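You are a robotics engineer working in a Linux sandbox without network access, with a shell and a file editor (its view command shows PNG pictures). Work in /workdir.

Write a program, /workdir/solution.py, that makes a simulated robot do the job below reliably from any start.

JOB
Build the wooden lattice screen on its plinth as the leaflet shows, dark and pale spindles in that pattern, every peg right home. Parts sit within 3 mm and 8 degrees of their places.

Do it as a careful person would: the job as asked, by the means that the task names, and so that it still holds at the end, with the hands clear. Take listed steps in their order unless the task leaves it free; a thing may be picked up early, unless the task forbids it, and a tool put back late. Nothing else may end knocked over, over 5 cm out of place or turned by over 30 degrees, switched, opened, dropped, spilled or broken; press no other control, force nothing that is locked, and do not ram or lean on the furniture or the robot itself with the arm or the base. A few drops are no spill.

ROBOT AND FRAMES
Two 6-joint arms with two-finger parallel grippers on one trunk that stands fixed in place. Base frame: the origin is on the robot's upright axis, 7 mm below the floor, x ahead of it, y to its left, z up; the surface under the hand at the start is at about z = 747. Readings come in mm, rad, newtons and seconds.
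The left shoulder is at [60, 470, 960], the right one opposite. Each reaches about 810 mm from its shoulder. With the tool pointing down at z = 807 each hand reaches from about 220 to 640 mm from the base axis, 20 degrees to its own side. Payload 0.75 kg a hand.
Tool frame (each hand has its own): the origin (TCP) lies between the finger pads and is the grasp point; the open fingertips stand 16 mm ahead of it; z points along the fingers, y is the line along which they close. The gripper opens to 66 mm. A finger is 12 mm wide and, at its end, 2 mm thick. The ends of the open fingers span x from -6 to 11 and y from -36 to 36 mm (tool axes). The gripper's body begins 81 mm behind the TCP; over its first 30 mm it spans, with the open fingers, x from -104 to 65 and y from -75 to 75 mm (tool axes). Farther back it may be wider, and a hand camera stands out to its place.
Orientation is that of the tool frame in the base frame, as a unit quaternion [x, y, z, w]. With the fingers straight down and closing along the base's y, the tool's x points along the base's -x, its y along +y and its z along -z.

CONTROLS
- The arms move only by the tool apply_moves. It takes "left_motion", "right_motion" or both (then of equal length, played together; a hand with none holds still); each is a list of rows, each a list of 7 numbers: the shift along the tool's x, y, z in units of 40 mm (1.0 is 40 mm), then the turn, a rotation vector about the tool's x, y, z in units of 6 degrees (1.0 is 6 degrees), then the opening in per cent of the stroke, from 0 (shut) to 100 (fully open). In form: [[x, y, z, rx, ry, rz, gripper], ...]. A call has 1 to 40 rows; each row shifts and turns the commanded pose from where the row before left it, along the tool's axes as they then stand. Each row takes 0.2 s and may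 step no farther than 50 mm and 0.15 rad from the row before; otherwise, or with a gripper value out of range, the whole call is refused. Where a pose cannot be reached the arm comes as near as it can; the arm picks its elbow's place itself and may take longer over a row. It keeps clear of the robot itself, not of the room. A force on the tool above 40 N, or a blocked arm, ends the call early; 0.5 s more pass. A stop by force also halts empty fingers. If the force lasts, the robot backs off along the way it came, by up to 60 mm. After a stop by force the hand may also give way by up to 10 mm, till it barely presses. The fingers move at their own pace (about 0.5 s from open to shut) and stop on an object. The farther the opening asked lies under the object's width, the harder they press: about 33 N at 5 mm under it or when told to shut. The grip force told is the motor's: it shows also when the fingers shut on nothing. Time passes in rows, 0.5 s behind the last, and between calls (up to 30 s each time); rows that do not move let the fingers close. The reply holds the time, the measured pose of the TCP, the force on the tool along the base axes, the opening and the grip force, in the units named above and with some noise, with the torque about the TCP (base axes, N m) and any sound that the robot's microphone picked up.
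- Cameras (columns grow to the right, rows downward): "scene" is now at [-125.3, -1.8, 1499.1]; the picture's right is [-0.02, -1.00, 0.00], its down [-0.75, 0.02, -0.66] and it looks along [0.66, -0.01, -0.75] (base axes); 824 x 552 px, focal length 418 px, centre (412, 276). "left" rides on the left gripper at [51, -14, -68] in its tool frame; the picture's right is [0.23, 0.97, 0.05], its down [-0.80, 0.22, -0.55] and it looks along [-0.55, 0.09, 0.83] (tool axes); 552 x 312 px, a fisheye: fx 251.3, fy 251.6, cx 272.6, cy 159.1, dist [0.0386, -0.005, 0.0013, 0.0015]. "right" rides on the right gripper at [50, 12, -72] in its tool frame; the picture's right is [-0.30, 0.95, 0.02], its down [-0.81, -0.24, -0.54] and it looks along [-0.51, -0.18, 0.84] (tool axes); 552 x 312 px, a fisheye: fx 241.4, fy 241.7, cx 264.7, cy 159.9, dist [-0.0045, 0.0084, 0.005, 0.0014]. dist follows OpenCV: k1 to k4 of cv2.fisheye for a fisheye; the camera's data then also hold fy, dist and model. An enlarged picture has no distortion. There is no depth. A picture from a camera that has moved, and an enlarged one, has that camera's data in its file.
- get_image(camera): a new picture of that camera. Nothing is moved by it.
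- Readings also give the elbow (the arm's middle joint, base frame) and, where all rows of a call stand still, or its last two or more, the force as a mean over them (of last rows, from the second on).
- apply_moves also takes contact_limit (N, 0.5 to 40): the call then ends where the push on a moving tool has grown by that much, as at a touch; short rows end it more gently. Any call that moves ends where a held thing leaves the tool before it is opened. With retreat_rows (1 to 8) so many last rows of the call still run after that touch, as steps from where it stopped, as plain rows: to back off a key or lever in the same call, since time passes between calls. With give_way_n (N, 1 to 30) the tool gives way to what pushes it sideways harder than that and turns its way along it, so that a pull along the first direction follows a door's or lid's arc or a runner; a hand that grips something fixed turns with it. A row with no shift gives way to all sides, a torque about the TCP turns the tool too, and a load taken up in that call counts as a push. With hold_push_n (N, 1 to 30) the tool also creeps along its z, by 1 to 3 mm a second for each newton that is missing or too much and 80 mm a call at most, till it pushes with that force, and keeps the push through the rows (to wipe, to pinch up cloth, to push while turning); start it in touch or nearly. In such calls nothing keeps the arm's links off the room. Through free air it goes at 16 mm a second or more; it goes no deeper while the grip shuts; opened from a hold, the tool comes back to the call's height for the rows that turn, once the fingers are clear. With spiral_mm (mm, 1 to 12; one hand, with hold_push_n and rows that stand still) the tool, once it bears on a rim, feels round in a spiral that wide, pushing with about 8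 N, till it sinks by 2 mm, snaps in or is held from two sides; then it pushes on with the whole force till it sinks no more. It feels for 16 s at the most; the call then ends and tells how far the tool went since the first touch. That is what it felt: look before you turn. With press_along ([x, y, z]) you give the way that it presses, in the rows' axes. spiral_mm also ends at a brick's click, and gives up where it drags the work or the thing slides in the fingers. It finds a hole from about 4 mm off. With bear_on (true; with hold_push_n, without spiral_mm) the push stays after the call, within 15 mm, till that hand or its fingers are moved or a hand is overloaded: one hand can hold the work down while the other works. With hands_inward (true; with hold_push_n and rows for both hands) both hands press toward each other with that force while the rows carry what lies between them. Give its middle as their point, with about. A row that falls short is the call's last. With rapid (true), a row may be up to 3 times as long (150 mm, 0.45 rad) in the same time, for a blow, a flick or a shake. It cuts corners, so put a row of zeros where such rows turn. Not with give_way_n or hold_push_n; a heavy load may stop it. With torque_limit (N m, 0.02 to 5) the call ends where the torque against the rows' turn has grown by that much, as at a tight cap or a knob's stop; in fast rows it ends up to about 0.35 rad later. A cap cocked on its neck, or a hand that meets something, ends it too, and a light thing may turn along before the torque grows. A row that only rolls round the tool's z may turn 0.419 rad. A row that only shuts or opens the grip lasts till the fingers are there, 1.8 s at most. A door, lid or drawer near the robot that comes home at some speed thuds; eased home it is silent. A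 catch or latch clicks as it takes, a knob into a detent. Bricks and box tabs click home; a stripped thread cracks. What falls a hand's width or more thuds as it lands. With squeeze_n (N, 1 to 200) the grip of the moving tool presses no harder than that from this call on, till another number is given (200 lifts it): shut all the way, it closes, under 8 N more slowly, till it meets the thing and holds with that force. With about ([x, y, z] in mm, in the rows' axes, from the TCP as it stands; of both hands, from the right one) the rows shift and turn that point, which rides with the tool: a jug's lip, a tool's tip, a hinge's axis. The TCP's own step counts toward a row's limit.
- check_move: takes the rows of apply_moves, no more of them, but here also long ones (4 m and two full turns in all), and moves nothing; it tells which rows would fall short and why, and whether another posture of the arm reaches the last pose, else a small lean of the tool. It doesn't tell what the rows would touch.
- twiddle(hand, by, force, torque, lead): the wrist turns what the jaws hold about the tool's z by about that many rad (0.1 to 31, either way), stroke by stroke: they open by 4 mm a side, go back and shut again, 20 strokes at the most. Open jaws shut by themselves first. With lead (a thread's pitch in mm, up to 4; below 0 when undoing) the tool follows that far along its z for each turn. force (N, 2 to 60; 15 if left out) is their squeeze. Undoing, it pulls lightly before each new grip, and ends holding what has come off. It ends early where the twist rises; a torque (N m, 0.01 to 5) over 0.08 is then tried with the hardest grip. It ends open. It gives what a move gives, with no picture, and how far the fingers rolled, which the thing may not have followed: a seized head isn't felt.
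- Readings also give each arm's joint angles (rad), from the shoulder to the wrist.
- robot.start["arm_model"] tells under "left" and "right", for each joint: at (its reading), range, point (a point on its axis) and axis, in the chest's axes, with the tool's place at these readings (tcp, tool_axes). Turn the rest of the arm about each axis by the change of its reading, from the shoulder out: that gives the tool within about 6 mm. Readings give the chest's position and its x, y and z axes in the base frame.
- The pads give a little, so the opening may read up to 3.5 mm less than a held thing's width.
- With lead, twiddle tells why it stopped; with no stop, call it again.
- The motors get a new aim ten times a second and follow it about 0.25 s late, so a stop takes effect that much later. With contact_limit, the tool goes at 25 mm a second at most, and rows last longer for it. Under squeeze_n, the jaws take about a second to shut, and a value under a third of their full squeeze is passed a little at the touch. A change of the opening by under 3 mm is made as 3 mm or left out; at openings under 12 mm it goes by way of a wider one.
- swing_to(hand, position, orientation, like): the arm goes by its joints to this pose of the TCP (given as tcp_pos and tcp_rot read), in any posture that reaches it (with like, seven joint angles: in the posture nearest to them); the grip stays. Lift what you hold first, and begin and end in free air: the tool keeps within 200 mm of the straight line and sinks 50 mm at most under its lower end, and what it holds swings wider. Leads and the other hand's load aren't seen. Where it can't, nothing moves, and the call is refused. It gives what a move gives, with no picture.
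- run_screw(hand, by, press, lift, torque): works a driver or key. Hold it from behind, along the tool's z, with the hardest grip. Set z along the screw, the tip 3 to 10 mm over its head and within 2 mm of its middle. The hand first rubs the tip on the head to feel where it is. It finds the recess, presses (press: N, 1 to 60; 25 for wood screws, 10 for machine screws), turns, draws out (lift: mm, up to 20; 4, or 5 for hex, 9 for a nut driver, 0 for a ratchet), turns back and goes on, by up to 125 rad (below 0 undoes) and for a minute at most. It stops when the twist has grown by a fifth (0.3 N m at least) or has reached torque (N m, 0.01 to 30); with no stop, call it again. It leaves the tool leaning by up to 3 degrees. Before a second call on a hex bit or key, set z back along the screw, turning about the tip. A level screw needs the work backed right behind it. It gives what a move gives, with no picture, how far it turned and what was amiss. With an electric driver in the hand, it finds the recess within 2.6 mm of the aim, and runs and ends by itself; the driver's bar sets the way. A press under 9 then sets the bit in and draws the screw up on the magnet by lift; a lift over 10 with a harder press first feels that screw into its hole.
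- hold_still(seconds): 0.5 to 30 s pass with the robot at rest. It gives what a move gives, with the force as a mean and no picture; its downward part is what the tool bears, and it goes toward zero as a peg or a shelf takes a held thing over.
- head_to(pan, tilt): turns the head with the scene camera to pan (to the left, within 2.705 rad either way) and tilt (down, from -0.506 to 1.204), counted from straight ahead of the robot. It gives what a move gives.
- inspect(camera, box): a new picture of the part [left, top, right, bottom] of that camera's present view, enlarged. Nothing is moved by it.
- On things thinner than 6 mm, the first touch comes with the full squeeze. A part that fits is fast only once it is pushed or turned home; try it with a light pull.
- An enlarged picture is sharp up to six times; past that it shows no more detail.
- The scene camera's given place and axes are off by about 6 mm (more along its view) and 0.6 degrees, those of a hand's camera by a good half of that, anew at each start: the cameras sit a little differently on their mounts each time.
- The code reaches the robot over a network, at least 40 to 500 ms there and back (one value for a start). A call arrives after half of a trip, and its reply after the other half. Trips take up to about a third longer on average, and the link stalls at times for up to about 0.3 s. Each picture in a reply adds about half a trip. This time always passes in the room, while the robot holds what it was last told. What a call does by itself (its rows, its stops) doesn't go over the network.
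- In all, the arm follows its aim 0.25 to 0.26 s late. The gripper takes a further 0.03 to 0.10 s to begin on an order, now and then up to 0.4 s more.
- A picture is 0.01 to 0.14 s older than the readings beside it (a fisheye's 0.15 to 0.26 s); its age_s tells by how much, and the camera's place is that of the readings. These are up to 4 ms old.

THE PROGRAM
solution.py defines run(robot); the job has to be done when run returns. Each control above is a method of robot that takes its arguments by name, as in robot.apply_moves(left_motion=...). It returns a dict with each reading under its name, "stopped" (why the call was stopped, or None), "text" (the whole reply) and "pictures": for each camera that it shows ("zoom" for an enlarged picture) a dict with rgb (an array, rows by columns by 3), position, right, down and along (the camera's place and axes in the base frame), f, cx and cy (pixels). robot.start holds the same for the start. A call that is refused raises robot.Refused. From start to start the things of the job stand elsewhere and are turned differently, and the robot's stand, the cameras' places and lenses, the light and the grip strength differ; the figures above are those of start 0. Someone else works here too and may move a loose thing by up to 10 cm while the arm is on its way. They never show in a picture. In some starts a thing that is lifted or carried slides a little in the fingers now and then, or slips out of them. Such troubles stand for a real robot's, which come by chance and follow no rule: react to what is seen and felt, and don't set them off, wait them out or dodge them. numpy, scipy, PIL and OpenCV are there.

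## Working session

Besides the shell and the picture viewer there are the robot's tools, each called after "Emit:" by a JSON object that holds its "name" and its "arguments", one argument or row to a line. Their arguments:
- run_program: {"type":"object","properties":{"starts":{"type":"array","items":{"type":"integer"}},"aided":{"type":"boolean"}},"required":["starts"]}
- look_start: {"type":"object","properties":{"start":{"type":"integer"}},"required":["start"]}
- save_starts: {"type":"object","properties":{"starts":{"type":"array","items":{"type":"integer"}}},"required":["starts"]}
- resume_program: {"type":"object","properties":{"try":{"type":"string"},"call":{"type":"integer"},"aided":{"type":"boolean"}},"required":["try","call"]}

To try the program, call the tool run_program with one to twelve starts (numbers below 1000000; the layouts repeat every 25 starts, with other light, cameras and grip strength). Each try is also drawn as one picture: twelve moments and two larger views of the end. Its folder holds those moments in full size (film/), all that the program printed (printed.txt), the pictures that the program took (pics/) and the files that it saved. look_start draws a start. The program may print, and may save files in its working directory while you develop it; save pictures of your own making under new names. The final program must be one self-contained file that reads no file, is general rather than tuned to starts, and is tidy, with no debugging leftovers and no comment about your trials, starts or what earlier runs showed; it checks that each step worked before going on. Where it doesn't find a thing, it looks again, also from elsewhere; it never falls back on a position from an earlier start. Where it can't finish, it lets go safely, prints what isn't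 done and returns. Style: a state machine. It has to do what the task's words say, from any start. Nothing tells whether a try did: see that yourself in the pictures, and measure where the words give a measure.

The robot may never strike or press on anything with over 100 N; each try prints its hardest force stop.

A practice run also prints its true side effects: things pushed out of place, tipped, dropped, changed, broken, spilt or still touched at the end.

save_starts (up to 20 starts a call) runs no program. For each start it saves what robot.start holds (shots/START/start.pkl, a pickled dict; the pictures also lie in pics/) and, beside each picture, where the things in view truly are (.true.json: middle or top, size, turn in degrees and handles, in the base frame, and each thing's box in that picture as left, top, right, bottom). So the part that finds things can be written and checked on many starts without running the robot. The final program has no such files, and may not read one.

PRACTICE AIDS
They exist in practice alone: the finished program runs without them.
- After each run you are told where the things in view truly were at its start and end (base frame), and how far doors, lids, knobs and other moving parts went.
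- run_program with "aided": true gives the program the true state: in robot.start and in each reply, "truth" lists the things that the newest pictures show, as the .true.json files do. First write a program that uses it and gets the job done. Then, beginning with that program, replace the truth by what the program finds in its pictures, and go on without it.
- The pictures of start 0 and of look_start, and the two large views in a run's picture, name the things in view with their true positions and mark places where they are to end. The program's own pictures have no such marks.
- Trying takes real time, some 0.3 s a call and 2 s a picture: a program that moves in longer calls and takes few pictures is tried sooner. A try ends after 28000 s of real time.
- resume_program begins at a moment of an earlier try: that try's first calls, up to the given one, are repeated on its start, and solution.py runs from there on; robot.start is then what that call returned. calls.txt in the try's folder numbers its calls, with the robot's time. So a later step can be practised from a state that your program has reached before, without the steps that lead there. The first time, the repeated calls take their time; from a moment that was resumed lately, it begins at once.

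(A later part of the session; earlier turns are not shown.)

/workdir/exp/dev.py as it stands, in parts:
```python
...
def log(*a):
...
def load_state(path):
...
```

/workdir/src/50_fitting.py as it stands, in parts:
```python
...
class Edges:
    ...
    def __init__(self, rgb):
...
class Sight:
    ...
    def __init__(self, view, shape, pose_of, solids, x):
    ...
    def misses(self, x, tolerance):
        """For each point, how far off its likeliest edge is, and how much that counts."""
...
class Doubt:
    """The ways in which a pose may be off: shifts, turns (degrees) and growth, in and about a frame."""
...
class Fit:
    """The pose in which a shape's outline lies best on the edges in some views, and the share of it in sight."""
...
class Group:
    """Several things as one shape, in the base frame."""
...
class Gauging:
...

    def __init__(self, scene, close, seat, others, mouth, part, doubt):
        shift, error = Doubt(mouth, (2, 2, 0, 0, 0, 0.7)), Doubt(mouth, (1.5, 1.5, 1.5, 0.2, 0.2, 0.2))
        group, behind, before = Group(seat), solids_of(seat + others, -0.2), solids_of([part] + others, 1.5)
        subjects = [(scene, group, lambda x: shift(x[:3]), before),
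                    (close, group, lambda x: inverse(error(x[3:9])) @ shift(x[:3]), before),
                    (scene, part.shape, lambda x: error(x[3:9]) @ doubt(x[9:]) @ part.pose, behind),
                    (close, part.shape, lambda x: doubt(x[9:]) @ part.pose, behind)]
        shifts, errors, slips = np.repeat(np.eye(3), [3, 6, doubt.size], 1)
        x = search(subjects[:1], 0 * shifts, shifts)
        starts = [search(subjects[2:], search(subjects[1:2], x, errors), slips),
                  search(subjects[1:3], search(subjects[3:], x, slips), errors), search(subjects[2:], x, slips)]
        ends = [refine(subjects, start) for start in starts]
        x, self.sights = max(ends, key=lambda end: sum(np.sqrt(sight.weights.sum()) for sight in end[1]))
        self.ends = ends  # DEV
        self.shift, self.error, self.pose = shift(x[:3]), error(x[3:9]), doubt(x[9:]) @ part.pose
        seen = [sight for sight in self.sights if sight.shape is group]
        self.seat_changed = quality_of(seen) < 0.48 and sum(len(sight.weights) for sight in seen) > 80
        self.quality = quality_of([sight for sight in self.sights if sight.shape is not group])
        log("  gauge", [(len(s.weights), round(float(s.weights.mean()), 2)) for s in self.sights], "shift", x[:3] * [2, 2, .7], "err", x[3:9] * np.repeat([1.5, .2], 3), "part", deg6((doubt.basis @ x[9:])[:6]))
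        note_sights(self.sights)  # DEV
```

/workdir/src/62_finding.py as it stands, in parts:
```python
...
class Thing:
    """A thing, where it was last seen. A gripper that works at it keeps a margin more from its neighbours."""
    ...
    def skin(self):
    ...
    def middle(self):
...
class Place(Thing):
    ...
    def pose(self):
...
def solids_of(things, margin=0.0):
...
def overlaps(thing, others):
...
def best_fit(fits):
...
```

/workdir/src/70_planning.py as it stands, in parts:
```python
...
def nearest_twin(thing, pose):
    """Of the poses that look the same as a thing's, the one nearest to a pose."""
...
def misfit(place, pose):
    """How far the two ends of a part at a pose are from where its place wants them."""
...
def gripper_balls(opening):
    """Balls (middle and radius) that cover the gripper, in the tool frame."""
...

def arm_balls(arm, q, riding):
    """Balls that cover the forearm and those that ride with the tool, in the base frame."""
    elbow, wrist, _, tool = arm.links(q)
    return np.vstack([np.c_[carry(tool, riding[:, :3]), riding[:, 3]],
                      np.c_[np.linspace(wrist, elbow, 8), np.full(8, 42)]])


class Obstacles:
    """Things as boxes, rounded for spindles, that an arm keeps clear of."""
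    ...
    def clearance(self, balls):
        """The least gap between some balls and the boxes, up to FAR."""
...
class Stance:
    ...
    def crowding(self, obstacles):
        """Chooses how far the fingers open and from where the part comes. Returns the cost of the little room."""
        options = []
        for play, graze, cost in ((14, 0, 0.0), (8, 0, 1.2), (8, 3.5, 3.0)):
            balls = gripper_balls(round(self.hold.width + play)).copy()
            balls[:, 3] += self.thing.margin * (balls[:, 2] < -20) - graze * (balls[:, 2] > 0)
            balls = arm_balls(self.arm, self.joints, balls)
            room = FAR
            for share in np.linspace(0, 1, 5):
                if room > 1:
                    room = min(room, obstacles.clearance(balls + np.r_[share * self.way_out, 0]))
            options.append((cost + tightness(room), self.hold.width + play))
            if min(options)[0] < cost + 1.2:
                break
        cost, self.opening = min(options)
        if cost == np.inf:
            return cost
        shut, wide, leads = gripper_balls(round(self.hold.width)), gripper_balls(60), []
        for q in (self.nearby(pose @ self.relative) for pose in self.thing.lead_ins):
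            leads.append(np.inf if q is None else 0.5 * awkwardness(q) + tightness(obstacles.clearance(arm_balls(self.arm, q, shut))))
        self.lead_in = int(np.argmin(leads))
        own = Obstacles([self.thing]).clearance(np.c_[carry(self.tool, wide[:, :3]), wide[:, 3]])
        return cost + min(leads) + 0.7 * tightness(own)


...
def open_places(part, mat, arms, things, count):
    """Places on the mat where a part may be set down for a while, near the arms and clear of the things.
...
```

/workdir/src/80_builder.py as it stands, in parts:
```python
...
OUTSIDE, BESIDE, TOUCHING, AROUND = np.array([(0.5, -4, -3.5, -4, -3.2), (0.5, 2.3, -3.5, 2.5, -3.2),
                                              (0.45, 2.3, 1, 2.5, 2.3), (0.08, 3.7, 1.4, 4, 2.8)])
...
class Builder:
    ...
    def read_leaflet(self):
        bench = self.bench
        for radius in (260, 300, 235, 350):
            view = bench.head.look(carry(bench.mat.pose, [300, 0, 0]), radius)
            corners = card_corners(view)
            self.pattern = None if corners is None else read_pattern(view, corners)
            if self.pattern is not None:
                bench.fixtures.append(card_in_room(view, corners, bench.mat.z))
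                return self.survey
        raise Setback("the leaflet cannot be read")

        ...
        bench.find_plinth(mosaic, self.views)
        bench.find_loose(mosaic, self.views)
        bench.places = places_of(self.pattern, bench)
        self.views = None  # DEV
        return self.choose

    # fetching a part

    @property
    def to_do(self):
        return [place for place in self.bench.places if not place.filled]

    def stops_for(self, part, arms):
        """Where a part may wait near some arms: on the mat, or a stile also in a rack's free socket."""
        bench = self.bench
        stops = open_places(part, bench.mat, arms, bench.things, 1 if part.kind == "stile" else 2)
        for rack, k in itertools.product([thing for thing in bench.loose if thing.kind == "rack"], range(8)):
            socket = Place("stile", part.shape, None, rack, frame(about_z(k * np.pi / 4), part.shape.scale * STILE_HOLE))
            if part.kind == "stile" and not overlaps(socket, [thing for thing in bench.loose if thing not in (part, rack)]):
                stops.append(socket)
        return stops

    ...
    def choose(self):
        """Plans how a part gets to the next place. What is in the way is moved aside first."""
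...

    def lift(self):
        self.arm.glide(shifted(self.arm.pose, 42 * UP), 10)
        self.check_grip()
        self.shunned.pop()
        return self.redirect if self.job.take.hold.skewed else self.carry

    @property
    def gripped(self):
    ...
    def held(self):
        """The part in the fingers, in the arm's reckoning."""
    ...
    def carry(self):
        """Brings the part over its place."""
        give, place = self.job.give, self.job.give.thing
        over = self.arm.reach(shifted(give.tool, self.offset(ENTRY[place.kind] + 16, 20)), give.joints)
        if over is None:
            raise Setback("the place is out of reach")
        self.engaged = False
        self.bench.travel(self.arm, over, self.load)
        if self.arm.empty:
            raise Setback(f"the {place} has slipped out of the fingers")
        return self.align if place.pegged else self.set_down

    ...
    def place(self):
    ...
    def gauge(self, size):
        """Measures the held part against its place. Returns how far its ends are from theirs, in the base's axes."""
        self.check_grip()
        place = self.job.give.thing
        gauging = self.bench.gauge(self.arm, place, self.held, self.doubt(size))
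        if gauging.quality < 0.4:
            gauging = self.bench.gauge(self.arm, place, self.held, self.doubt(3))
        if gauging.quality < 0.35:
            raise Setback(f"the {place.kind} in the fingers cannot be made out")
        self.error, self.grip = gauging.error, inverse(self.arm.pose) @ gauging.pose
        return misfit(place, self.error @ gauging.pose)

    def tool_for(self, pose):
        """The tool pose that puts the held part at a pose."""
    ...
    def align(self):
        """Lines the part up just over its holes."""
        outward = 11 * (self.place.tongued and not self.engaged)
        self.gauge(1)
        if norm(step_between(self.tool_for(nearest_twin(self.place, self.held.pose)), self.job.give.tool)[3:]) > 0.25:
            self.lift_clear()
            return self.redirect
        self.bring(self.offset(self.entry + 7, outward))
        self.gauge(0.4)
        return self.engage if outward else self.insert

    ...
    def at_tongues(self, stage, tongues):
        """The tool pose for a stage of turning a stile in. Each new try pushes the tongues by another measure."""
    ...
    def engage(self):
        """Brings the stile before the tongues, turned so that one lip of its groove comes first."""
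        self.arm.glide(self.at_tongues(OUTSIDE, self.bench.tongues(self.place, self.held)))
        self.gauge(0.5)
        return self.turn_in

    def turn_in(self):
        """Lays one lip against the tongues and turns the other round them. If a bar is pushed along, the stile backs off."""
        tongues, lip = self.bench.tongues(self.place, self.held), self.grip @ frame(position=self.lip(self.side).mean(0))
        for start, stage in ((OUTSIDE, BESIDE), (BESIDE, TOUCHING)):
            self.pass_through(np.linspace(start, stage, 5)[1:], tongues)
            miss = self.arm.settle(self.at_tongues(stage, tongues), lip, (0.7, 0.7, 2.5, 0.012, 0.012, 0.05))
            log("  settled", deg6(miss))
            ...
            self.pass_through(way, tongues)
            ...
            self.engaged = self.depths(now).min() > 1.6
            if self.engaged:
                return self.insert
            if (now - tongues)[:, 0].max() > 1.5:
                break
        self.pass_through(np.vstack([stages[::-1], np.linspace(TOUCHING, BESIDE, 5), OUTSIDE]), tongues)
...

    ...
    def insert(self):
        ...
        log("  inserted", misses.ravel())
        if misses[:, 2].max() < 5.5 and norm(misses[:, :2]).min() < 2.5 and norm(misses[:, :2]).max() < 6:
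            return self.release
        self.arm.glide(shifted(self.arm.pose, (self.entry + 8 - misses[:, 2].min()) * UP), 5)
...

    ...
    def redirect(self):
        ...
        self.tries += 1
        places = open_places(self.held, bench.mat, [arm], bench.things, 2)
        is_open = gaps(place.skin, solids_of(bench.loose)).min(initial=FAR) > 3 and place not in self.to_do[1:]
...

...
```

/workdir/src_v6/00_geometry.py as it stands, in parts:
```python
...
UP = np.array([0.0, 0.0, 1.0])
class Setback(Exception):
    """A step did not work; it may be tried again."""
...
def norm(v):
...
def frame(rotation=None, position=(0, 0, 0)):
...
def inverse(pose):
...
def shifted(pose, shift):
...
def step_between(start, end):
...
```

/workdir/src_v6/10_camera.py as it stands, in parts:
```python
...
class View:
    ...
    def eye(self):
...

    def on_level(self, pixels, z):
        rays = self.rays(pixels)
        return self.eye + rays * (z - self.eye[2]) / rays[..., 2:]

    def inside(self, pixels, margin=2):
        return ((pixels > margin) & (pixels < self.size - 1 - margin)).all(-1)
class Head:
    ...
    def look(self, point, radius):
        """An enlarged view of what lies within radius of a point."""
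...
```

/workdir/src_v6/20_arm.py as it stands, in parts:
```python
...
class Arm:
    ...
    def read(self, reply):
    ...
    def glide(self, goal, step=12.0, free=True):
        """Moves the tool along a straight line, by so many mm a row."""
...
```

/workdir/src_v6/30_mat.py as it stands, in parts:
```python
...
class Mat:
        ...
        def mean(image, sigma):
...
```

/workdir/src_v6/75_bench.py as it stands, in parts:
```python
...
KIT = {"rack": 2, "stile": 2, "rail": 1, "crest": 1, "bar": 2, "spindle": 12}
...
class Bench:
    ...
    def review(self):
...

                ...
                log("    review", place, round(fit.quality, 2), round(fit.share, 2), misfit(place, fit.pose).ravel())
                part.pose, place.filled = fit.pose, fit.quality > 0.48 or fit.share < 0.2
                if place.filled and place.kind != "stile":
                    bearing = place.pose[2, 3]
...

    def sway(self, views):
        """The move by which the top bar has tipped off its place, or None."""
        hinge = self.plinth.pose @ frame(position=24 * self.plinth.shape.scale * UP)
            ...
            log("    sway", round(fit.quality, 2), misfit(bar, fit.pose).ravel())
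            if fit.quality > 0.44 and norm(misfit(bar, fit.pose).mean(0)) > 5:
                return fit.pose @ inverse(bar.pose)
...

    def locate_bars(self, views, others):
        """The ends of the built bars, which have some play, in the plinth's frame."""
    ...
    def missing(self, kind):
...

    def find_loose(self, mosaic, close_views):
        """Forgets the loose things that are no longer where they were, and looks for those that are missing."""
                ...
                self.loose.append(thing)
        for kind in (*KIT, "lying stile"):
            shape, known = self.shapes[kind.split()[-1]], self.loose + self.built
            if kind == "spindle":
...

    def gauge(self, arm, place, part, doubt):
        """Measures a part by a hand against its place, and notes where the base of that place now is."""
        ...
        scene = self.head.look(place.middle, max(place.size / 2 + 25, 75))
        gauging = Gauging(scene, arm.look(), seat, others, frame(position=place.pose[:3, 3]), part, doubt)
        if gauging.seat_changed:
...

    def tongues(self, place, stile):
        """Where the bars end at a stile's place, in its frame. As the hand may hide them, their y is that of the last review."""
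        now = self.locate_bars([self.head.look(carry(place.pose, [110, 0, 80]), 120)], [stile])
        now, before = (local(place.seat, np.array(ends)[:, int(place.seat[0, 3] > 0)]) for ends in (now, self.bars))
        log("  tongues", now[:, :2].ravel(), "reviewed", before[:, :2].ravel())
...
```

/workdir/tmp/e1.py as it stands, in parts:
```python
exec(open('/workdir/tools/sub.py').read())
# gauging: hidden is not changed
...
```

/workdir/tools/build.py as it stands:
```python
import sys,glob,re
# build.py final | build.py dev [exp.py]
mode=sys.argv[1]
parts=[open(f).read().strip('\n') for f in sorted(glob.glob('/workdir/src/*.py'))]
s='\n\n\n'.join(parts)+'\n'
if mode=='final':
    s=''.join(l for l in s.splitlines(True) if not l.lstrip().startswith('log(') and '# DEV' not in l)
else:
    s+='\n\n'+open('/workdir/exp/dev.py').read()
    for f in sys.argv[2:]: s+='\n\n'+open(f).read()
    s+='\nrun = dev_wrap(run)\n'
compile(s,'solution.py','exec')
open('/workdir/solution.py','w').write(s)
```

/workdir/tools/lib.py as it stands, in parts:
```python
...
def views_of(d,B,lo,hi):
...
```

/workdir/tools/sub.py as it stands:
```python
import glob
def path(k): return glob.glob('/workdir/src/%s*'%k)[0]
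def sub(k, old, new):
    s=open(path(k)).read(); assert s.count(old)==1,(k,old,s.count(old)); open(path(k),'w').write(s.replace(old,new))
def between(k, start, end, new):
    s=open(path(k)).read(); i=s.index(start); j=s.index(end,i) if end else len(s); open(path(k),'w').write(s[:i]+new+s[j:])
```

```bash
cd /workdir && cat > tmp/e2.py <<'E'
exec(open('tools/sub.py').read())
# prior for the arm's error
sub('50','''    def __init__(self, scene, close, seat, others, mouth, part, doubt):
        shift, error = Doubt(mouth, (2, 2, 0, 0, 0, 0.7)), Doubt(mouth, (1.5, 1.5, 1.5, 0.2, 0.2, 0.2))
        group, behind, before = Group(seat), solids_of(seat + others, -0.2), solids_of([part] + others, 1.5)
        subjects = [(scene, group, lambda x: shift(x[:3]), before),
                    (close, group, lambda x: inverse(error(x[3:9])) @ shift(x[:3]), before),
                    (scene, part.shape, lambda x: error(x[3:9]) @ doubt(x[9:]) @ part.pose, behind),
''','''    def __init__(self, scene, close, seat, others, mouth, part, doubt, error):
        shift, drift = Doubt(mouth, (2, 2, 0, 0, 0, 0.7)), Doubt(mouth, (1.5, 1.5, 1.5, 0.2, 0.2, 0.2))
        group, behind, before = Group(seat), solids_of(seat + others, -0.2), solids_of([part] + others, 1.5)
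        error = frame(position=(error @ mouth - mouth)[:3, 3])
        subjects = [(scene, group, lambda x: shift(x[:3]), before),
                    (close, group, lambda x: inverse(drift(x[3:9]) @ error) @ shift(x[:3]), before),
                    (scene, part.shape, lambda x: drift(x[3:9]) @ error @ doubt(x[9:]) @ part.pose, behind),
''')
sub('50','shift(x[:3]), error(x[3:9]), doubt(x[9:]) @ part.pose','shift(x[:3]), drift(x[3:9]) @ error, doubt(x[9:]) @ part.pose')
sub('50','"err", x[3:9] * np.repeat([1.5, .2], 3)','"err", x[3:9] * np.repeat([1.5, .2], 3) + np.r_[error[:3, 3], 0, 0, 0]')
sub('75','def gauge(self, arm, place, part, doubt):','def gauge(self, arm, place, part, doubt, error):')
sub('75','frame(position=place.pose[:3, 3]), part, doubt)','frame(position=place.pose[:3, 3]), part, doubt, error)')
sub('80','self.held, self.doubt(size))','self.held, self.doubt(size), self.error)')
sub('80','self.held, self.doubt(3))','self.held, self.doubt(3), self.error)')
sub('80','        self.engaged = False\n        self.bench.travel','        self.engaged, self.error = False, np.eye(4)\n        self.bench.travel')
sub('80','''            if self.engaged:
                return self.insert
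''','''            if self.engaged:
                self.gauge(0.5)
                return self.insert
''')
sub('80','''        if misses[:, 2].max() < 5.5 and norm(misses[:, :2]).min() < 2.5 and norm(misses[:, :2]).max() < 6:
''','''        height, aside = misses[:, 2].max(), norm(misses[:, :2])
        if height < 5.5 and aside.min() < 2.5 + 1.5 * (abs(height) < 3.5) and aside.max() < 6:
''')
sub('80','''        if norm(step_between(self.tool_for(nearest_twin(self.place, self.held.pose)), self.job.give.tool)[3:]) > 0.25:
''','''        tool, balls = self.tool_for(nearest_twin(self.place, self.held.pose)), gripper_balls(round(self.arm.opening))
        room = Obstacles(self.bench.things).clearance(carry_balls(tool, balls[balls[:, 2] < -20]))
        if room < 2 or norm(step_between(tool, self.job.give.tool)[3:]) > 0.25:
''')
sub('70','''def arm_balls(arm, q, riding):''','''def carry_balls(pose, balls):
    return np.c_[carry(pose, balls[:, :3]), balls[:, 3]]


def arm_balls(arm, q, riding):''')
sub('70','''    return np.vstack([np.c_[carry(tool, riding[:, :3]), riding[:, 3]],
                      np.c_[np.linspace(wrist, elbow, 8), np.full(8, 42)]])''','''    return np.vstack([carry_balls(tool, riding), np.c_[np.linspace(wrist, elbow, 8), np.full(8, 42)]])''')
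sub('70','clearance(np.c_[carry(self.tool, wide[:, :3]), wide[:, 3]])','clearance(carry_balls(self.tool, wide))')
sub('80','places = open_places(self.held, bench.mat, [arm], bench.things, 2)','places = sorted(self.stops_for(self.held, [arm]), key=lambda stop: stop.risk)')
# askew parts
sub('75','''                part.pose, place.filled = fit.pose, fit.quality > 0.48 or fit.share < 0.2
''','''                seated = sway is not None or norm(misfit(place, fit.pose)).max() < 3
                part.pose, place.filled = fit.pose, (seated and fit.quality > 0.48) or fit.share < 0.2
''')
sub('75','''    def find_loose(self, mosaic, close_views):''','''    def find_askew(self, place):
        """Looks for a part that sticks askew in an open place."""
        extents = np.ptp(place.shape.skin, axis=0)
        turns = np.minimum(400 / np.maximum(np.roll(extents, 1), np.roll(extents, 2)), 8)
        foot = frame(place.pose[:3, :3], (*place.pose[:2, 3], place.skin[:, 2].min() + 6))
        doubt, solids = Doubt(foot, (1.5, 1.5, place.size / 50 + 1, *turns)), solids_of(self.built + self.loose, -0.2)
        view = self.head.look(place.middle, place.size / 2 + 30)
        fit = best_fit(Fit(place.shape, doubt(np.array([0, 0, 1, *tilt, 0])) @ place.pose, doubt.spread, [view], solids, foot)
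                       for tilt in itertools.product((-2, 0, 2), repeat=2))
        log("  askew", place, round(fit.quality, 2), round(fit.share, 2), misfit(place, fit.pose).ravel())
        part = Thing(place.kind, place.shape, fit.pose, place.tone)
        if fit.quality > 0.58 and fit.share > 0.4 and not overlaps(part, self.loose):
            self.loose.append(part)

    def find_loose(self, mosaic, close_views):''')
sub('75','''        for kind in (*KIT, "lying stile"):
''','''        for place in self.to_do:
            if abs(place.seat - self.to_do[0].seat)[2, 3] < 1 and self.missing(place.kind):
                self.find_askew(place)
        for kind in (*KIT, "lying stile"):
''')
sub('80','''    @property
    def to_do(self):
        return [place for place in self.bench.places if not place.filled]
''','''    @property
    def to_do(self):
        return self.bench.to_do
''')
sub('75','''    @property
    def things(self):''','''    @property
    def to_do(self):
        return [place for place in self.places if not place.filled]

    @property
    def things(self):''')
sub('75','''        now = self.locate_bars([self.head.look(carry(place.pose, [110, 0, 80]), 120)], [stile])
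''','''        views = [self.head.look(carry(place.pose, [110, 0, 80]), 120)]
        if self.sway(views, 9) is not None:
            raise Setback("the lattice leans")
        now = self.locate_bars(views, [stile])
''')
sub('75','''    def sway(self, views):
        """The move by which the top bar has tipped off its place, or None."""''','''    def sway(self, views, limit=5):
        """The move by which the top bar has tipped off its place, if it is over a limit."""''')
sub('75','.mean(0)) > 5:','.mean(0)) > limit:')
E
python3 tmp/e2.py; cat > tmp/t1.py <<'E'
exec(open('/workdir/tools/lib.py').read())
d='033_start29'
b,n=load_state('runs/%s/st/791.pkl'%d); B=b.bench; V=views_of(d,B,728,728); B.head.look=lambda *a:V[0]
for p in B.to_do: B.find_askew(p)
print([(str(t),t.middle.round()) for t in B.loose]); print(b.choose())
d='033_start57'
b,n=load_state('runs/%s/st/643.pkl'%d); B=b.bench
for v in views_of(d,B,630,755):
    if v.n in (630,635,642,662,664,673,678,698,718,744): print(v.n,B.sway([v],9) is not None)
E
python3 tmp/t1.py | cut -c1-200
```

```text
   askew dark spindle 0.67 0.91 [-0.51 -0.71  2.85 13.86  6.6   0.37]
   askew stile 0.35 0.85 [-0.49 -0.26  6.2  23.34  6.08  4.55]
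   askew rail 0.42 0.88 [-2.23 -0.12 -7.23  0.14 -0.88 -6.56]
   askew crest 0.32 0.88 [-2.78  1.75 -8.77 -3.18  2.41  7.81]
[('rack', array([507., 340., 747.])), ('rack', array([ 496., -284.,  747.])), ('stile', array([ 591., -270.,  837.])), ('rail', array([488., 252., 748.])), ('crest', array([ 467., -162.,  763.])), ('d
 JOB 15 dark spindle right cost 1.1 ((0, 0, 0), 52, 0, 0, 0) from [511.68 -45.64 892.62] to [505.01 -48.59 891.01]  [ 0.78  0.62  1.31 -0.15  0.62  0.31] [ 0.59  0.59  1.51  1.15  0.56 -1.54]
<bound method Builder.approach of <__main__.Builder object at 0x7f8d24f0f380>>
     sway 0.55 [-2.44  0.21  1.51  0.36 -0.78  0.58]
630 False
     sway 0.5 [-1.52  0.08  1.    1.74 -1.05 -0.95]
635 False
     sway 0.55 [ 4.5  -4.07  2.07  5.21 -4.31 -0.16]
642 False
     sway 0.56 [10.13 -6.38  2.5   7.96 -5.57 -0.42]
662 True
     sway 0.55 [11.22 -7.99  2.46 10.43 -7.68 -0.7 ]
664 True
     sway 0.47 [ 46.86 -19.68  -8.26  48.88 -20.39  -9.72]
673 True
     sway 0.47 [ 47.31 -19.89  -8.59  49.03 -20.49  -9.68]
678 True
     sway 0.51 [ 49.17 -23.25  -7.76  51.67 -24.12 -10.92]
698 True
     sway 0.5 [ 53.62 -25.4  -11.29  55.89 -26.14 -16.63]
718 True
     sway 0.32 [-28.06  13.66  -5.44 -29.22  14.09  -3.94]
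744 False
```

```bash
cd /workdir && cat > tmp/e2.py <<'E'
exec(open('tools/sub.py').read())
sub('75','''        views = [self.head.look(carry(place.pose, [110, 0, 80]), 120)]
        if self.sway(views, 9) is not None:
            raise Setback("the lattice leans")
        now = self.locate_bars(views, [stile])
''','''        now = self.locate_bars([self.look_at_lattice(place)], [stile])
''')
sub('75','''    def tongues(self, place, stile):''','''    def look_at_lattice(self, place):
        """A view of the lattice and of a stile's place beside it."""
        return self.head.look(carry(place.pose, [110, 0, 80]), 120)

    def tongues(self, place, stile):''')
sub('80','''        self.arm.glide(self.at_tongues(OUTSIDE, self.bench.tongues(self.place, self.held)))
''','''        bench = self.bench
        if bench.sway([bench.look_at_lattice(self.place)], 8) is not None:
            raise Setback("the lattice leans")
        self.arm.glide(self.at_tongues(OUTSIDE, bench.tongues(self.place, self.held)))
''')
sub('80','''    def lift(self):
        self.arm.glide(shifted(self.arm.pose, 42 * UP), 10)
''','''    def lift(self):
        """Lifts the part. One that stands askew is first drawn along its pegs."""
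        start, axis = self.arm.pose, self.held.pose[:3, 2]
        if 0.85 < abs(axis[2]) < 0.985:
            self.arm.glide(shifted(start, 10 * axis / axis[2]), 3)
        self.arm.glide(shifted(start, 42 * UP), 10)
''')
sub('10','''    def on_level(self, pixels, z):
        rays = self.rays(pixels)
        return self.eye + rays * (z - self.eye[2]) / rays[..., 2:]

''','')
E
python3 tmp/e2.py; grep -n "def greenness" -A6 src/*; python3 tools/build.py dev; python3 tools/names.py; rm -rf src_v7; cp -r src src_v7; rm -rf runs/01[789]_* runs/02[0-36-9]_*; free -m; (for i in $(seq 1 200); do echo $(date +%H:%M) $(free -m | awk '/Mem/{print $3}') $(pgrep -fc python); sleep 60; done > tmp/mem.txt 2>&1 &)
```

```text
src/30_mat.py:7:def greenness(logs):
src/30_mat.py-8-    return 1.3 * logs[..., 1] - logs[..., 0] - 0.3 * logs[..., 2]
src/30_mat.py-9-
src/30_mat.py-10-
src/30_mat.py-11-def like_felt(logs, felt, slack=1.0):
src/30_mat.py-12-    """Where log colours are those of the mat's felt."""
src/30_mat.py-13-    change = logs - felt
undefined set()
attrs ['__dict__', '__module__', 'apply_moves', 'basename', 'default_rng', 'flush', 'format_exc', 'get_image', 'head_to', 'hold_still', 'inspect', 'solve', 'stdout', 'svd', 'swing_to']
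unused ['__str__', 'resume', '__call__', 'greenness', 'persistent_load', 'persistent_id', '__getattr__']
               total        used        free      shared  buff/cache   available
Mem:            3984         367        3374          13         481        3617
Swap:              0           0           0
```

Emit:
{"name": "run_program", "arguments": {
  "starts": [34,35,36,39,40,41,42,44]
}}

```text
start 34: the program ran to its end; ended at 1551 s after 937 calls; force stops 0; side effects: none; picture: runs/034_start34/film.png
truly, at the start (base frame, mm): screen plinth middle [515.0, -140.0, 765.0], turned -101.0 degrees; grooved stile middle [387.0, 217.0, 857.0], turned 75.0 degrees; grooved stile middle [335.0, -421.0, 857.0], turned -180.0 degrees; dark spindle middle [526.0, -457.0, 789.0], turned -93.0 degrees; pale spindle middle [338.0, 179.0, 763.0], turned 2.0 degrees; pale spindle middle [448.0, 285.0, 781.0], turned 177.0 degrees; dark spindle middle [413.0, -535.0, 781.0], turned 142.0 degrees; turned bar middle [265.0, -72.0, 763.0], turned -99.0 degrees; pale spindle middle [337.0, -518.0, 781.0], turned 19.0 degrees; dark spindle middle [395.0, 161.0, 781.0], turned 158.0 degrees; dark spindle middle [456.0, -419.0, 786.0], turned 141.0 degrees; pale spindle middle [487.0, 293.0, 763.0], turned 158.0 degrees; turned bar middle [371.0, -44.0, 763.0], turned -128.0 degrees; dark spindle middle [472.0, -370.0, 786.0], turned 19.0 degrees; pale spindle middle [459.0, 152.0, 781.0], turned -83.0 degrees; pale spindle middle [550.0, -485.0, 781.0], turned 146.0 degrees
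truly, at the end (base frame, mm): screen plinth middle [515.0, -140.0, 765.0], turned -101.0 degrees; grooved stile middle [538.0, -16.0, 863.0], turned -101.0 degrees; grooved stile middle [492.0, -265.0, 863.0], turned 80.0 degrees; dark spindle middle [529.0, -66.0, 796.0], turned -25.0 degrees; pale spindle middle [529.0, -66.0, 854.0], turned 104.0 degrees; pale spindle middle [520.0, -116.0, 912.0], turned -133.0 degrees; dark spindle middle [501.0, -215.0, 796.0], turned -164.0 degrees; turned bar middle [515.0, -141.0, 883.0], turned 79.0 degrees; pale spindle middle [510.0, -165.0, 796.0], turned 23.0 degrees; dark spindle middle [529.0, -66.0, 912.0], turned 149.0 degrees; dark spindle middle [510.0, -165.0, 854.0], turned -179.0 degrees; pale spindle middle [510.0, -166.0, 912.0], turned -75.0 degrees; turned bar middle [515.0, -140.0, 825.0], turned -101.0 degrees; dark spindle middle [519.0, -116.0, 854.0], turned -19.0 degrees; pale spindle middle [500.0, -215.0, 854.0], turned -94.0 degrees; pale spindle middle [520.0, -115.0, 796.0], turned -145.0 degrees
The lattice screen is built.

start 35: the program ran to its end; ended at 1702 s after 1261 calls; force stops 0; side effects: none; picture: runs/034_start35/film.png
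truly, at the start (base frame, mm): screen plinth middle [532.0, 62.0, 755.0], turned -83.0 degrees; grooved stile middle [346.0, 345.0, 845.0], turned 49.0 degrees; grooved stile middle [523.0, -305.0, 845.0], turned 84.0 degrees; dark spindle middle [426.0, -254.0, 771.0], turned -97.0 degrees; pale spindle middle [264.0, 351.0, 771.0], turned -68.0 degrees; pale spindle middle [475.0, 327.0, 776.0], turned 39.0 degrees; dark spindle middle [557.0, -327.0, 771.0], turned 53.0 degrees; turned bar middle [326.0, 54.0, 753.0], turned -90.0 degrees; pale spindle middle [496.0, -338.0, 771.0], turned -32.0 degrees; dark spindle middle [499.0, 404.0, 770.0], turned -179.0 degrees; dark spindle middle [613.0, -221.0, 776.0], turned 61.0 degrees; pale spindle middle [421.0, 400.0, 779.0], turned 92.0 degrees; turned bar middle [407.0, 50.0, 753.0], turned 98.0 degrees; dark spindle middle [538.0, -264.0, 776.0], turned -170.0 degrees; pale spindle middle [449.0, 459.0, 753.0], turned -174.0 degrees; pale spindle middle [662.0, -320.0, 771.0], turned -160.0 degrees
truly, at the end (base frame, mm): screen plinth middle [532.0, 62.0, 755.0], turned -83.0 degrees; grooved stile middle [516.0, 186.0, 852.0], turned -82.0 degrees; grooved stile middle [548.0, -61.0, 852.0], turned 98.0 degrees; dark spindle middle [542.0, -12.0, 786.0], turned -69.0 degrees; pale spindle middle [523.0, 136.0, 843.0], turned -10.0 degrees; pale spindle middle [536.0, 38.0, 786.0], turned 85.0 degrees; dark spindle middle [523.0, 136.0, 900.0], turned -75.0 degrees; turned bar middle [532.0, 62.0, 871.0], turned -83.0 degrees; pale spindle middle [542.0, -12.0, 843.0], turned -8.0 degrees; dark spindle middle [523.0, 136.0, 786.0], turned -155.0 degrees; dark spindle middle [529.0, 87.0, 843.0],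 turned 90.0 degrees; pale spindle middle [529.0, 87.0, 786.0], turned 118.0 degrees; turned bar middle [532.0, 62.0, 814.0], turned 97.0 degrees; dark spindle middle [542.0, -12.0, 900.0], turned -87.0 degrees; pale spindle middle [535.0, 38.0, 900.0], turned -97.0 degrees; pale spindle middle [529.0, 87.0, 900.0], turned -121.0 degrees
In state check: the dark spindle is not where it was let go.
In state engage: the lattice leans.
In state review: parts have left their places.
The lattice screen is built.

start 36: the program ran to its end; ended at 1952 s after 1112 calls; force stops 0; side effects: none; picture: runs/034_start36/film.png
truly, at the start (base frame, mm): screen plinth middle [563.0, 17.0, 760.0], turned -79.0 degrees; grooved stile middle [576.0, 361.0, 849.0], turned 39.0 degrees; grooved stile middle [531.0, -329.0, 849.0], turned 15.0 degrees; dark spindle middle [543.0, -243.0, 773.0], turned -142.0 degrees; pale spindle middle [395.0, 364.0, 776.0], turned -94.0 degrees; pale spindle middle [424.0, 419.0, 776.0], turned -127.0 degrees; turned bar middle [388.0, -74.0, 758.0], turned 88.0 degrees; pale spindle middle [494.0, -375.0, 776.0], turned -78.0 degrees; dark spindle middle [411.0, 238.0, 764.0], turned -109.0 degrees; dark spindle middle [578.0, -245.0, 776.0], turned -19.0 degrees; pale spindle middle [544.0, 279.0, 781.0], turned -93.0 degrees; turned bar middle [453.0, -41.0, 758.0], turned 85.0 degrees; dark spindle middle [607.0, -321.0, 784.0], turned 96.0 degrees; pale spindle middle [448.0, 305.0, 781.0], turned 33.0 degrees; pale spindle middle [710.0, -369.0, 776.0], turned -143.0 degrees; dark spindle middle [534.0, 438.0, 776.0], turned -61.0 degrees
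truly, at the end (base frame, mm): screen plinth middle [564.0, 18.0, 760.0], turned -78.0 degrees; grooved stile middle [539.0, 138.0, 856.0], turned -78.0 degrees; grooved stile middle [590.0, -103.0, 856.0], turned 102.0 degrees; dark spindle middle [549.0, 90.0, 904.0], turned -115.0 degrees; pale spindle middle [560.0, 42.0, 790.0], turned -85.0 degrees; pale spindle middle [549.0, 90.0, 847.0], turned 154.0 degrees; dark spindle middle [580.0, -55.0, 790.0], turned -177.0 degrees; turned bar middle [564.0, 18.0, 819.0], turned 102.0 degrees; pale spindle middle [570.0, -7.0, 790.0], turned -64.0 degrees; dark spindle middle [569.0, -6.0, 847.0], turned 105.0 degrees; dark spindle middle [559.0, 42.0, 847.0], turned -82.0 degrees; pale spindle middle [559.0, 42.0, 904.0], turned 157.0 degrees; turned bar middle [564.0, 18.0, 875.0], turned 102.0 degrees; dark spindle middle [580.0, -54.0, 904.0], turned 39.0 degrees; pale spindle middle [569.0, -6.0, 904.0], turned 20.0 degrees; pale spindle middle [579.0, -54.0, 847.0], turned -121.0 degrees
In state approach: the bar is no longer where it was.
In state grasp: the dark spindle does not sit in the fingers.
In state approach: the spindle is no longer where it was.
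The lattice screen is built.

start 39: the program ran to its end; ended at 1501 s after 1203 calls; force stops 0; side effects: none; picture: runs/034_start39/film.png
truly, at the start (base frame, mm): screen plinth middle [499.0, -32.0, 768.0], turned -93.0 degrees; grooved stile middle [448.0, 258.0, 855.0], turned -55.0 degrees; grooved stile middle [335.0, -338.0, 855.0], turned 7.0 degrees; dark spindle middle [308.0, -300.0, 783.0], turned -32.0 degrees; pale spindle middle [481.0, 345.0, 783.0], turned -161.0 degrees; pale spindle middle [573.0, 220.0, 791.0], turned 73.0 degrees; dark spindle middle [354.0, -417.0, 783.0], turned -35.0 degrees; turned bar middle [341.0, -66.0, 766.0], turned -103.0 degrees; pale spindle middle [277.0, -403.0, 783.0], turned -105.0 degrees; dark spindle middle [451.0, 212.0, 783.0], turned 103.0 degrees; dark spindle middle [443.0, -296.0, 766.0], turned 112.0 degrees; pale spindle middle [464.0, 359.0, 766.0], turned -16.0 degrees; turned bar middle [267.0, -110.0, 766.0], turned -98.0 degrees; dark spindle middle [408.0, -330.0, 782.0], turned 168.0 degrees; pale spindle middle [587.0, 268.0, 791.0], turned 50.0 degrees; pale spindle middle [395.0, -284.0, 766.0], turned 177.0 degrees
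truly, at the end (base frame, mm): screen plinth middle [500.0, -32.0, 768.0], turned -93.0 degrees; grooved stile middle [507.0, 88.0, 861.0], turned -90.0 degrees; grooved stile middle [492.0, -153.0, 861.0], turned 84.0 degrees; dark spindle middle [501.0, -8.0, 853.0], turned 39.0 degrees; pale spindle middle [496.0, -105.0, 853.0], turned 136.0 degrees; pale spindle middle [504.0, 40.0, 853.0], turned 96.0 degrees; dark spindle middle [496.0, -104.0, 797.0], turned -58.0 degrees; turned bar middle [500.0, -33.0, 880.0], turned -93.0 degrees; pale spindle middle [498.0, -56.0, 797.0], turned -146.0 degrees; dark spindle middle [499.0, -57.0, 853.0], turned 17.0 degrees; dark spindle middle [496.0, -105.0, 908.0], turned 6.0 degrees; pale spindle middle [501.0, -8.0, 908.0], turned -26.0 degrees; turned bar middle [500.0, -32.0, 825.0], turned 87.0 degrees; dark spindle middle [504.0, 40.0, 908.0], turned 53.0 degrees; pale spindle middle [501.0, -8.0, 797.0], turned 59.0 degrees; pale spindle middle [499.0, -56.0, 908.0], turned 159.0 degrees
In state carry: the bar has slipped out of the fingers.
In state approach: the spindle is no longer where it was.
In state review: parts have left their places.
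The lattice screen is built.

start 40: the program ran to its end; ended at 1199 s after 855 calls; force stops 0; side effects: none; picture: runs/034_start40/film.png
truly, at the start (base frame, mm): screen plinth middle [458.0, -45.0, 766.0], turned -105.0 degrees; grooved stile middle [565.0, 282.0, 856.0], turned -98.0 degrees; grooved stile middle [354.0, -358.0, 856.0], turned -109.0 degrees; dark spindle middle [322.0, -323.0, 782.0], turned 122.0 degrees; pale spindle middle [342.0, 361.0, 764.0], turned -153.0 degrees; pale spindle middle [402.0, 393.0, 772.0], turned 128.0 degrees; dark spindle middle [418.0, -428.0, 782.0], turned -36.0 degrees; turned bar middle [303.0, -48.0, 764.0], turned 79.0 degrees; pale spindle middle [551.0, -370.0, 790.0], turned 71.0 degrees; dark spindle middle [357.0, 289.0, 787.0], turned -25.0 degrees; dark spindle middle [493.0, -429.0, 787.0], turned -175.0 degrees; pale spindle middle [495.0, 199.0, 771.0], turned 140.0 degrees; turned bar middle [360.0, -63.0, 764.0], turned 73.0 degrees; dark spindle middle [505.0, -301.0, 782.0], turned 19.0 degrees; pale spindle middle [426.0, 251.0, 790.0], turned -98.0 degrees; pale spindle middle [387.0, -292.0, 787.0], turned -5.0 degrees
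truly, at the end (base frame, mm): screen plinth middle [457.0, -44.0, 766.0], turned -105.0 degrees; grooved stile middle [488.0, 75.0, 862.0], turned -104.0 degrees; grooved stile middle [427.0, -164.0, 862.0], turned 75.0 degrees; dark spindle middle [476.0, 27.0, 910.0], turned -151.0 degrees; pale spindle middle [451.0, -69.0, 910.0], turned -29.0 degrees; pale spindle middle [476.0, 28.0, 853.0], turned 43.0 degrees; dark spindle middle [464.0, -20.0, 853.0], turned -10.0 degrees; turned bar middle [457.0, -44.0, 882.0], turned 76.0 degrees; pale spindle middle [464.0, -20.0, 796.0], turned 126.0 degrees; dark spindle middle [439.0, -116.0, 910.0], turned 28.0 degrees; dark spindle middle [451.0, -68.0, 853.0], turned 170.0 degrees; pale spindle middle [439.0, -116.0, 853.0], turned -172.0 degrees; turned bar middle [457.0, -44.0, 825.0], turned 76.0 degrees; dark spindle middle [439.0, -116.0, 796.0], turned 14.0 degrees; pale spindle middle [463.0, -20.0, 910.0], turned 177.0 degrees; pale spindle middle [451.0, -68.0, 796.0], turned 91.0 degrees
In state approach: the rail is no longer where it was.
In state lift: the rail does not sit in the fingers.
The lattice screen is built.

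start 41: the program ran to its end; ended at 1643 s after 1121 calls; force stops 0; side effects: none; picture: runs/034_start41/film.png
truly, at the start (base frame, mm): screen plinth middle [540.0, 21.0, 769.0], turned -79.0 degrees; grooved stile middle [371.0, 289.0, 862.0], turned 13.0 degrees; grooved stile middle [585.0, -253.0, 862.0], turned 147.0 degrees; dark spindle middle [387.0, -268.0, 793.0], turned -86.0 degrees; pale spindle middle [261.0, 329.0, 785.0], turned -140.0 degrees; pale spindle middle [387.0, 418.0, 785.0], turned 27.0 degrees; dark spindle middle [448.0, -292.0, 790.0], turned 114.0 degrees; turned bar middle [299.0, 4.0, 767.0], turned 104.0 degrees; pale spindle middle [296.0, -303.0, 785.0], turned 52.0 degrees; dark spindle middle [558.0, 426.0, 767.0], turned -175.0 degrees; dark spindle middle [445.0, -228.0, 785.0], turned 122.0 degrees; pale spindle middle [444.0, 350.0, 793.0], turned 10.0 degrees; turned bar middle [363.0, 57.0, 767.0], turned 90.0 degrees; dark spindle middle [506.0, -259.0, 793.0], turned -86.0 degrees; pale spindle middle [493.0, 413.0, 767.0], turned 6.0 degrees; pale spindle middle [476.0, -352.0, 785.0], turned -81.0 degrees
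truly, at the end (base frame, mm): screen plinth middle [540.0, 21.0, 769.0], turned -79.0 degrees; grooved stile middle [516.0, 147.0, 869.0], turned -78.0 degrees; grooved stile middle [565.0, -105.0, 869.0], turned 102.0 degrees; dark spindle middle [555.0, -55.0, 800.0], turned -95.0 degrees; pale spindle middle [526.0, 97.0, 859.0], turned -80.0 degrees; pale spindle middle [535.0, 46.0, 800.0], turned -8.0 degrees; dark spindle middle [555.0, -55.0, 919.0], turned 123.0 degrees; turned bar middle [540.0, 21.0, 830.0], turned 101.0 degrees; pale spindle middle [545.0, -4.0, 800.0], turned 24.0 degrees; dark spindle middle [536.0, 47.0, 859.0], turned -125.0 degrees; dark spindle middle [526.0, 97.0, 919.0], turned -73.0 degrees; pale spindle middle [546.0, -4.0, 919.0], turned -11.0 degrees; turned bar middle [540.0, 21.0, 889.0], turned 101.0 degrees; dark spindle middle [545.0, -4.0, 859.0], turned -101.0 degrees; pale spindle middle [536.0, 46.0, 919.0], turned 96.0 degrees; pale spindle middle [555.0, -54.0, 859.0], turned -141.0 degrees
In state grasp: the bar does not sit in the fingers.
In state grasp: the bar does not sit in the fingers.
In state approach: the spindle is no longer where it was.
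The lattice screen is built.

start 42: the program ran to its end; ended at 1390 s after 1148 calls; force stops 0; side effects: none; picture: runs/034_start42/film.png
truly, at the start (base frame, mm): screen plinth middle [566.0, 109.0, 756.0], turned -70.0 degrees; grooved stile middle [421.0, 386.0, 846.0], turned -146.0 degrees; grooved stile middle [649.0, -253.0, 846.0], turned 66.0 degrees; dark spindle middle [473.0, -174.0, 780.0], turned 59.0 degrees; pale spindle middle [458.0, 502.0, 772.0], turned -85.0 degrees; pale spindle middle [503.0, 530.0, 762.0], turned 66.0 degrees; dark spindle middle [505.0, -245.0, 780.0], turned -114.0 degrees; turned bar middle [376.0, 54.0, 754.0], turned -81.0 degrees; pale spindle middle [376.0, -225.0, 772.0], turned -124.0 degrees; dark spindle middle [616.0, 425.0, 780.0], turned -46.0 degrees; dark spindle middle [526.0, -198.0, 780.0], turned -114.0 degrees; pale spindle middle [475.0, 430.0, 770.0], turned 174.0 degrees; turned bar middle [431.0, 72.0, 754.0], turned 95.0 degrees; dark spindle middle [587.0, -164.0, 754.0], turned -24.0 degrees; pale spindle middle [563.0, 406.0, 777.0], turned 139.0 degrees; pale spindle middle [557.0, -269.0, 780.0], turned -114.0 degrees
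truly, at the end (base frame, mm): screen plinth middle [566.0, 109.0, 756.0], turned -70.0 degrees; grooved stile middle [524.0, 226.0, 853.0], turned -70.0 degrees; grooved stile middle [649.0, -251.0, 846.0], turned 65.0 degrees; dark spindle middle [575.0, 86.0, 844.0], turned 154.0 degrees; pale spindle middle [574.0, 86.0, 786.0], turned -149.0 degrees; pale spindle middle [557.0, 133.0, 786.0], turned -14.0 degrees; dark spindle middle [558.0, 133.0, 844.0], turned -85.0 degrees; turned bar middle [566.0, 109.0, 815.0], turned -70.0 degrees; pale spindle middle [575.0, 86.0, 901.0], turned -75.0 degrees; dark spindle middle [540.0, 180.0, 786.0], turned -77.0 degrees; dark spindle middle [592.0, 39.0, 901.0], turned -135.0 degrees; pale spindle middle [541.0, 179.0, 844.0], turned 103.0 degrees; turned bar middle [566.0, 109.0, 872.0], turned 110.0 degrees; dark spindle middle [541.0, 180.0, 901.0], turned 168.0 degrees; pale spindle middle [592.0, 39.0, 844.0], turned 179.0 degrees; pale spindle middle [557.0, 133.0, 901.0], turned -86.0 degrees
In state engage: a straight move leaves the arm's reach.
In state engage: a straight move leaves the arm's reach.
In state engage: a straight move leaves the arm's reach.
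In state engage: a straight move leaves the arm's reach.
In state engage: a straight move leaves the arm's reach.
In state engage: a straight move leaves the arm's reach.
In state engage: a straight move leaves the arm's reach.
In state engage: a straight move leaves the arm's reach.
In state engage: a straight move leaves the arm's reach.
In state engage: a straight move leaves the arm's reach.
The screen is not finished. Not in place: stile, rail, crest

start 44: the program ran to its end; ended at 974 s after 733 calls; force stops 0; side effects: none; picture: runs/034_start44/film.png
truly, at the start (base frame, mm): screen plinth middle [403.0, -109.0, 760.0], turned -96.0 degrees; grooved stile middle [302.0, 198.0, 852.0], turned 94.0 degrees; grooved stile middle [288.0, -425.0, 852.0], turned -110.0 degrees; dark spindle middle [297.0, -265.0, 776.0], turned -131.0 degrees; pale spindle middle [270.0, 255.0, 776.0], turned 136.0 degrees; pale spindle middle [369.0, -445.0, 784.0], turned -137.0 degrees; dark spindle middle [414.0, -339.0, 758.0], turned -179.0 degrees; turned bar middle [231.0, -70.0, 758.0], turned 95.0 degrees; pale spindle middle [452.0, -414.0, 781.0], turned 109.0 degrees; dark spindle middle [236.0, 208.0, 776.0], turned 125.0 degrees; dark spindle middle [351.0, -355.0, 776.0], turned 153.0 degrees; pale spindle middle [435.0, 118.0, 776.0], turned -159.0 degrees; turned bar middle [283.0, -102.0, 758.0], turned 88.0 degrees; dark spindle middle [439.0, 196.0, 784.0], turned 12.0 degrees; pale spindle middle [368.0, 125.0, 776.0], turned -36.0 degrees; pale spindle middle [353.0, -417.0, 781.0], turned 179.0 degrees
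truly, at the end (base frame, mm): screen plinth middle [404.0, -109.0, 760.0], turned -96.0 degrees; grooved stile middle [302.0, 198.0, 852.0], turned 94.0 degrees; grooved stile middle [288.0, -425.0, 852.0], turned -110.0 degrees; dark spindle middle [412.0, -33.0, 791.0], turned -79.0 degrees; pale spindle middle [270.0, 255.0, 776.0], turned 136.0 degrees; pale spindle middle [396.0, -185.0, 850.0], turned -124.0 degrees; dark spindle middle [406.0, -83.0, 850.0], turned -13.0 degrees; turned bar middle [404.0, -109.0, 820.0], turned 84.0 degrees; pale spindle middle [406.0, -83.0, 791.0], turned 145.0 degrees; dark spindle middle [236.0, 208.0, 776.0], turned 125.0 degrees; dark spindle middle [395.0, -184.0, 791.0], turned -83.0 degrees; pale spindle middle [412.0, -33.0, 850.0], turned 144.0 degrees; turned bar middle [341.0, -106.0, 765.0], turned 93.0 degrees; dark spindle middle [439.0, 196.0, 784.0], turned 12.0 degrees; pale spindle middle [401.0, -134.0, 791.0], turned -13.0 degrees; pale spindle middle [352.0, -417.0, 781.0], turned 178.0 degrees
In state carry: the bar has slipped out of the fingers.
The screen is not finished. Not in place: bar, dark spindle, pale spindle, pale spindle, dark spindle, stile, stile, rail, crest
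```

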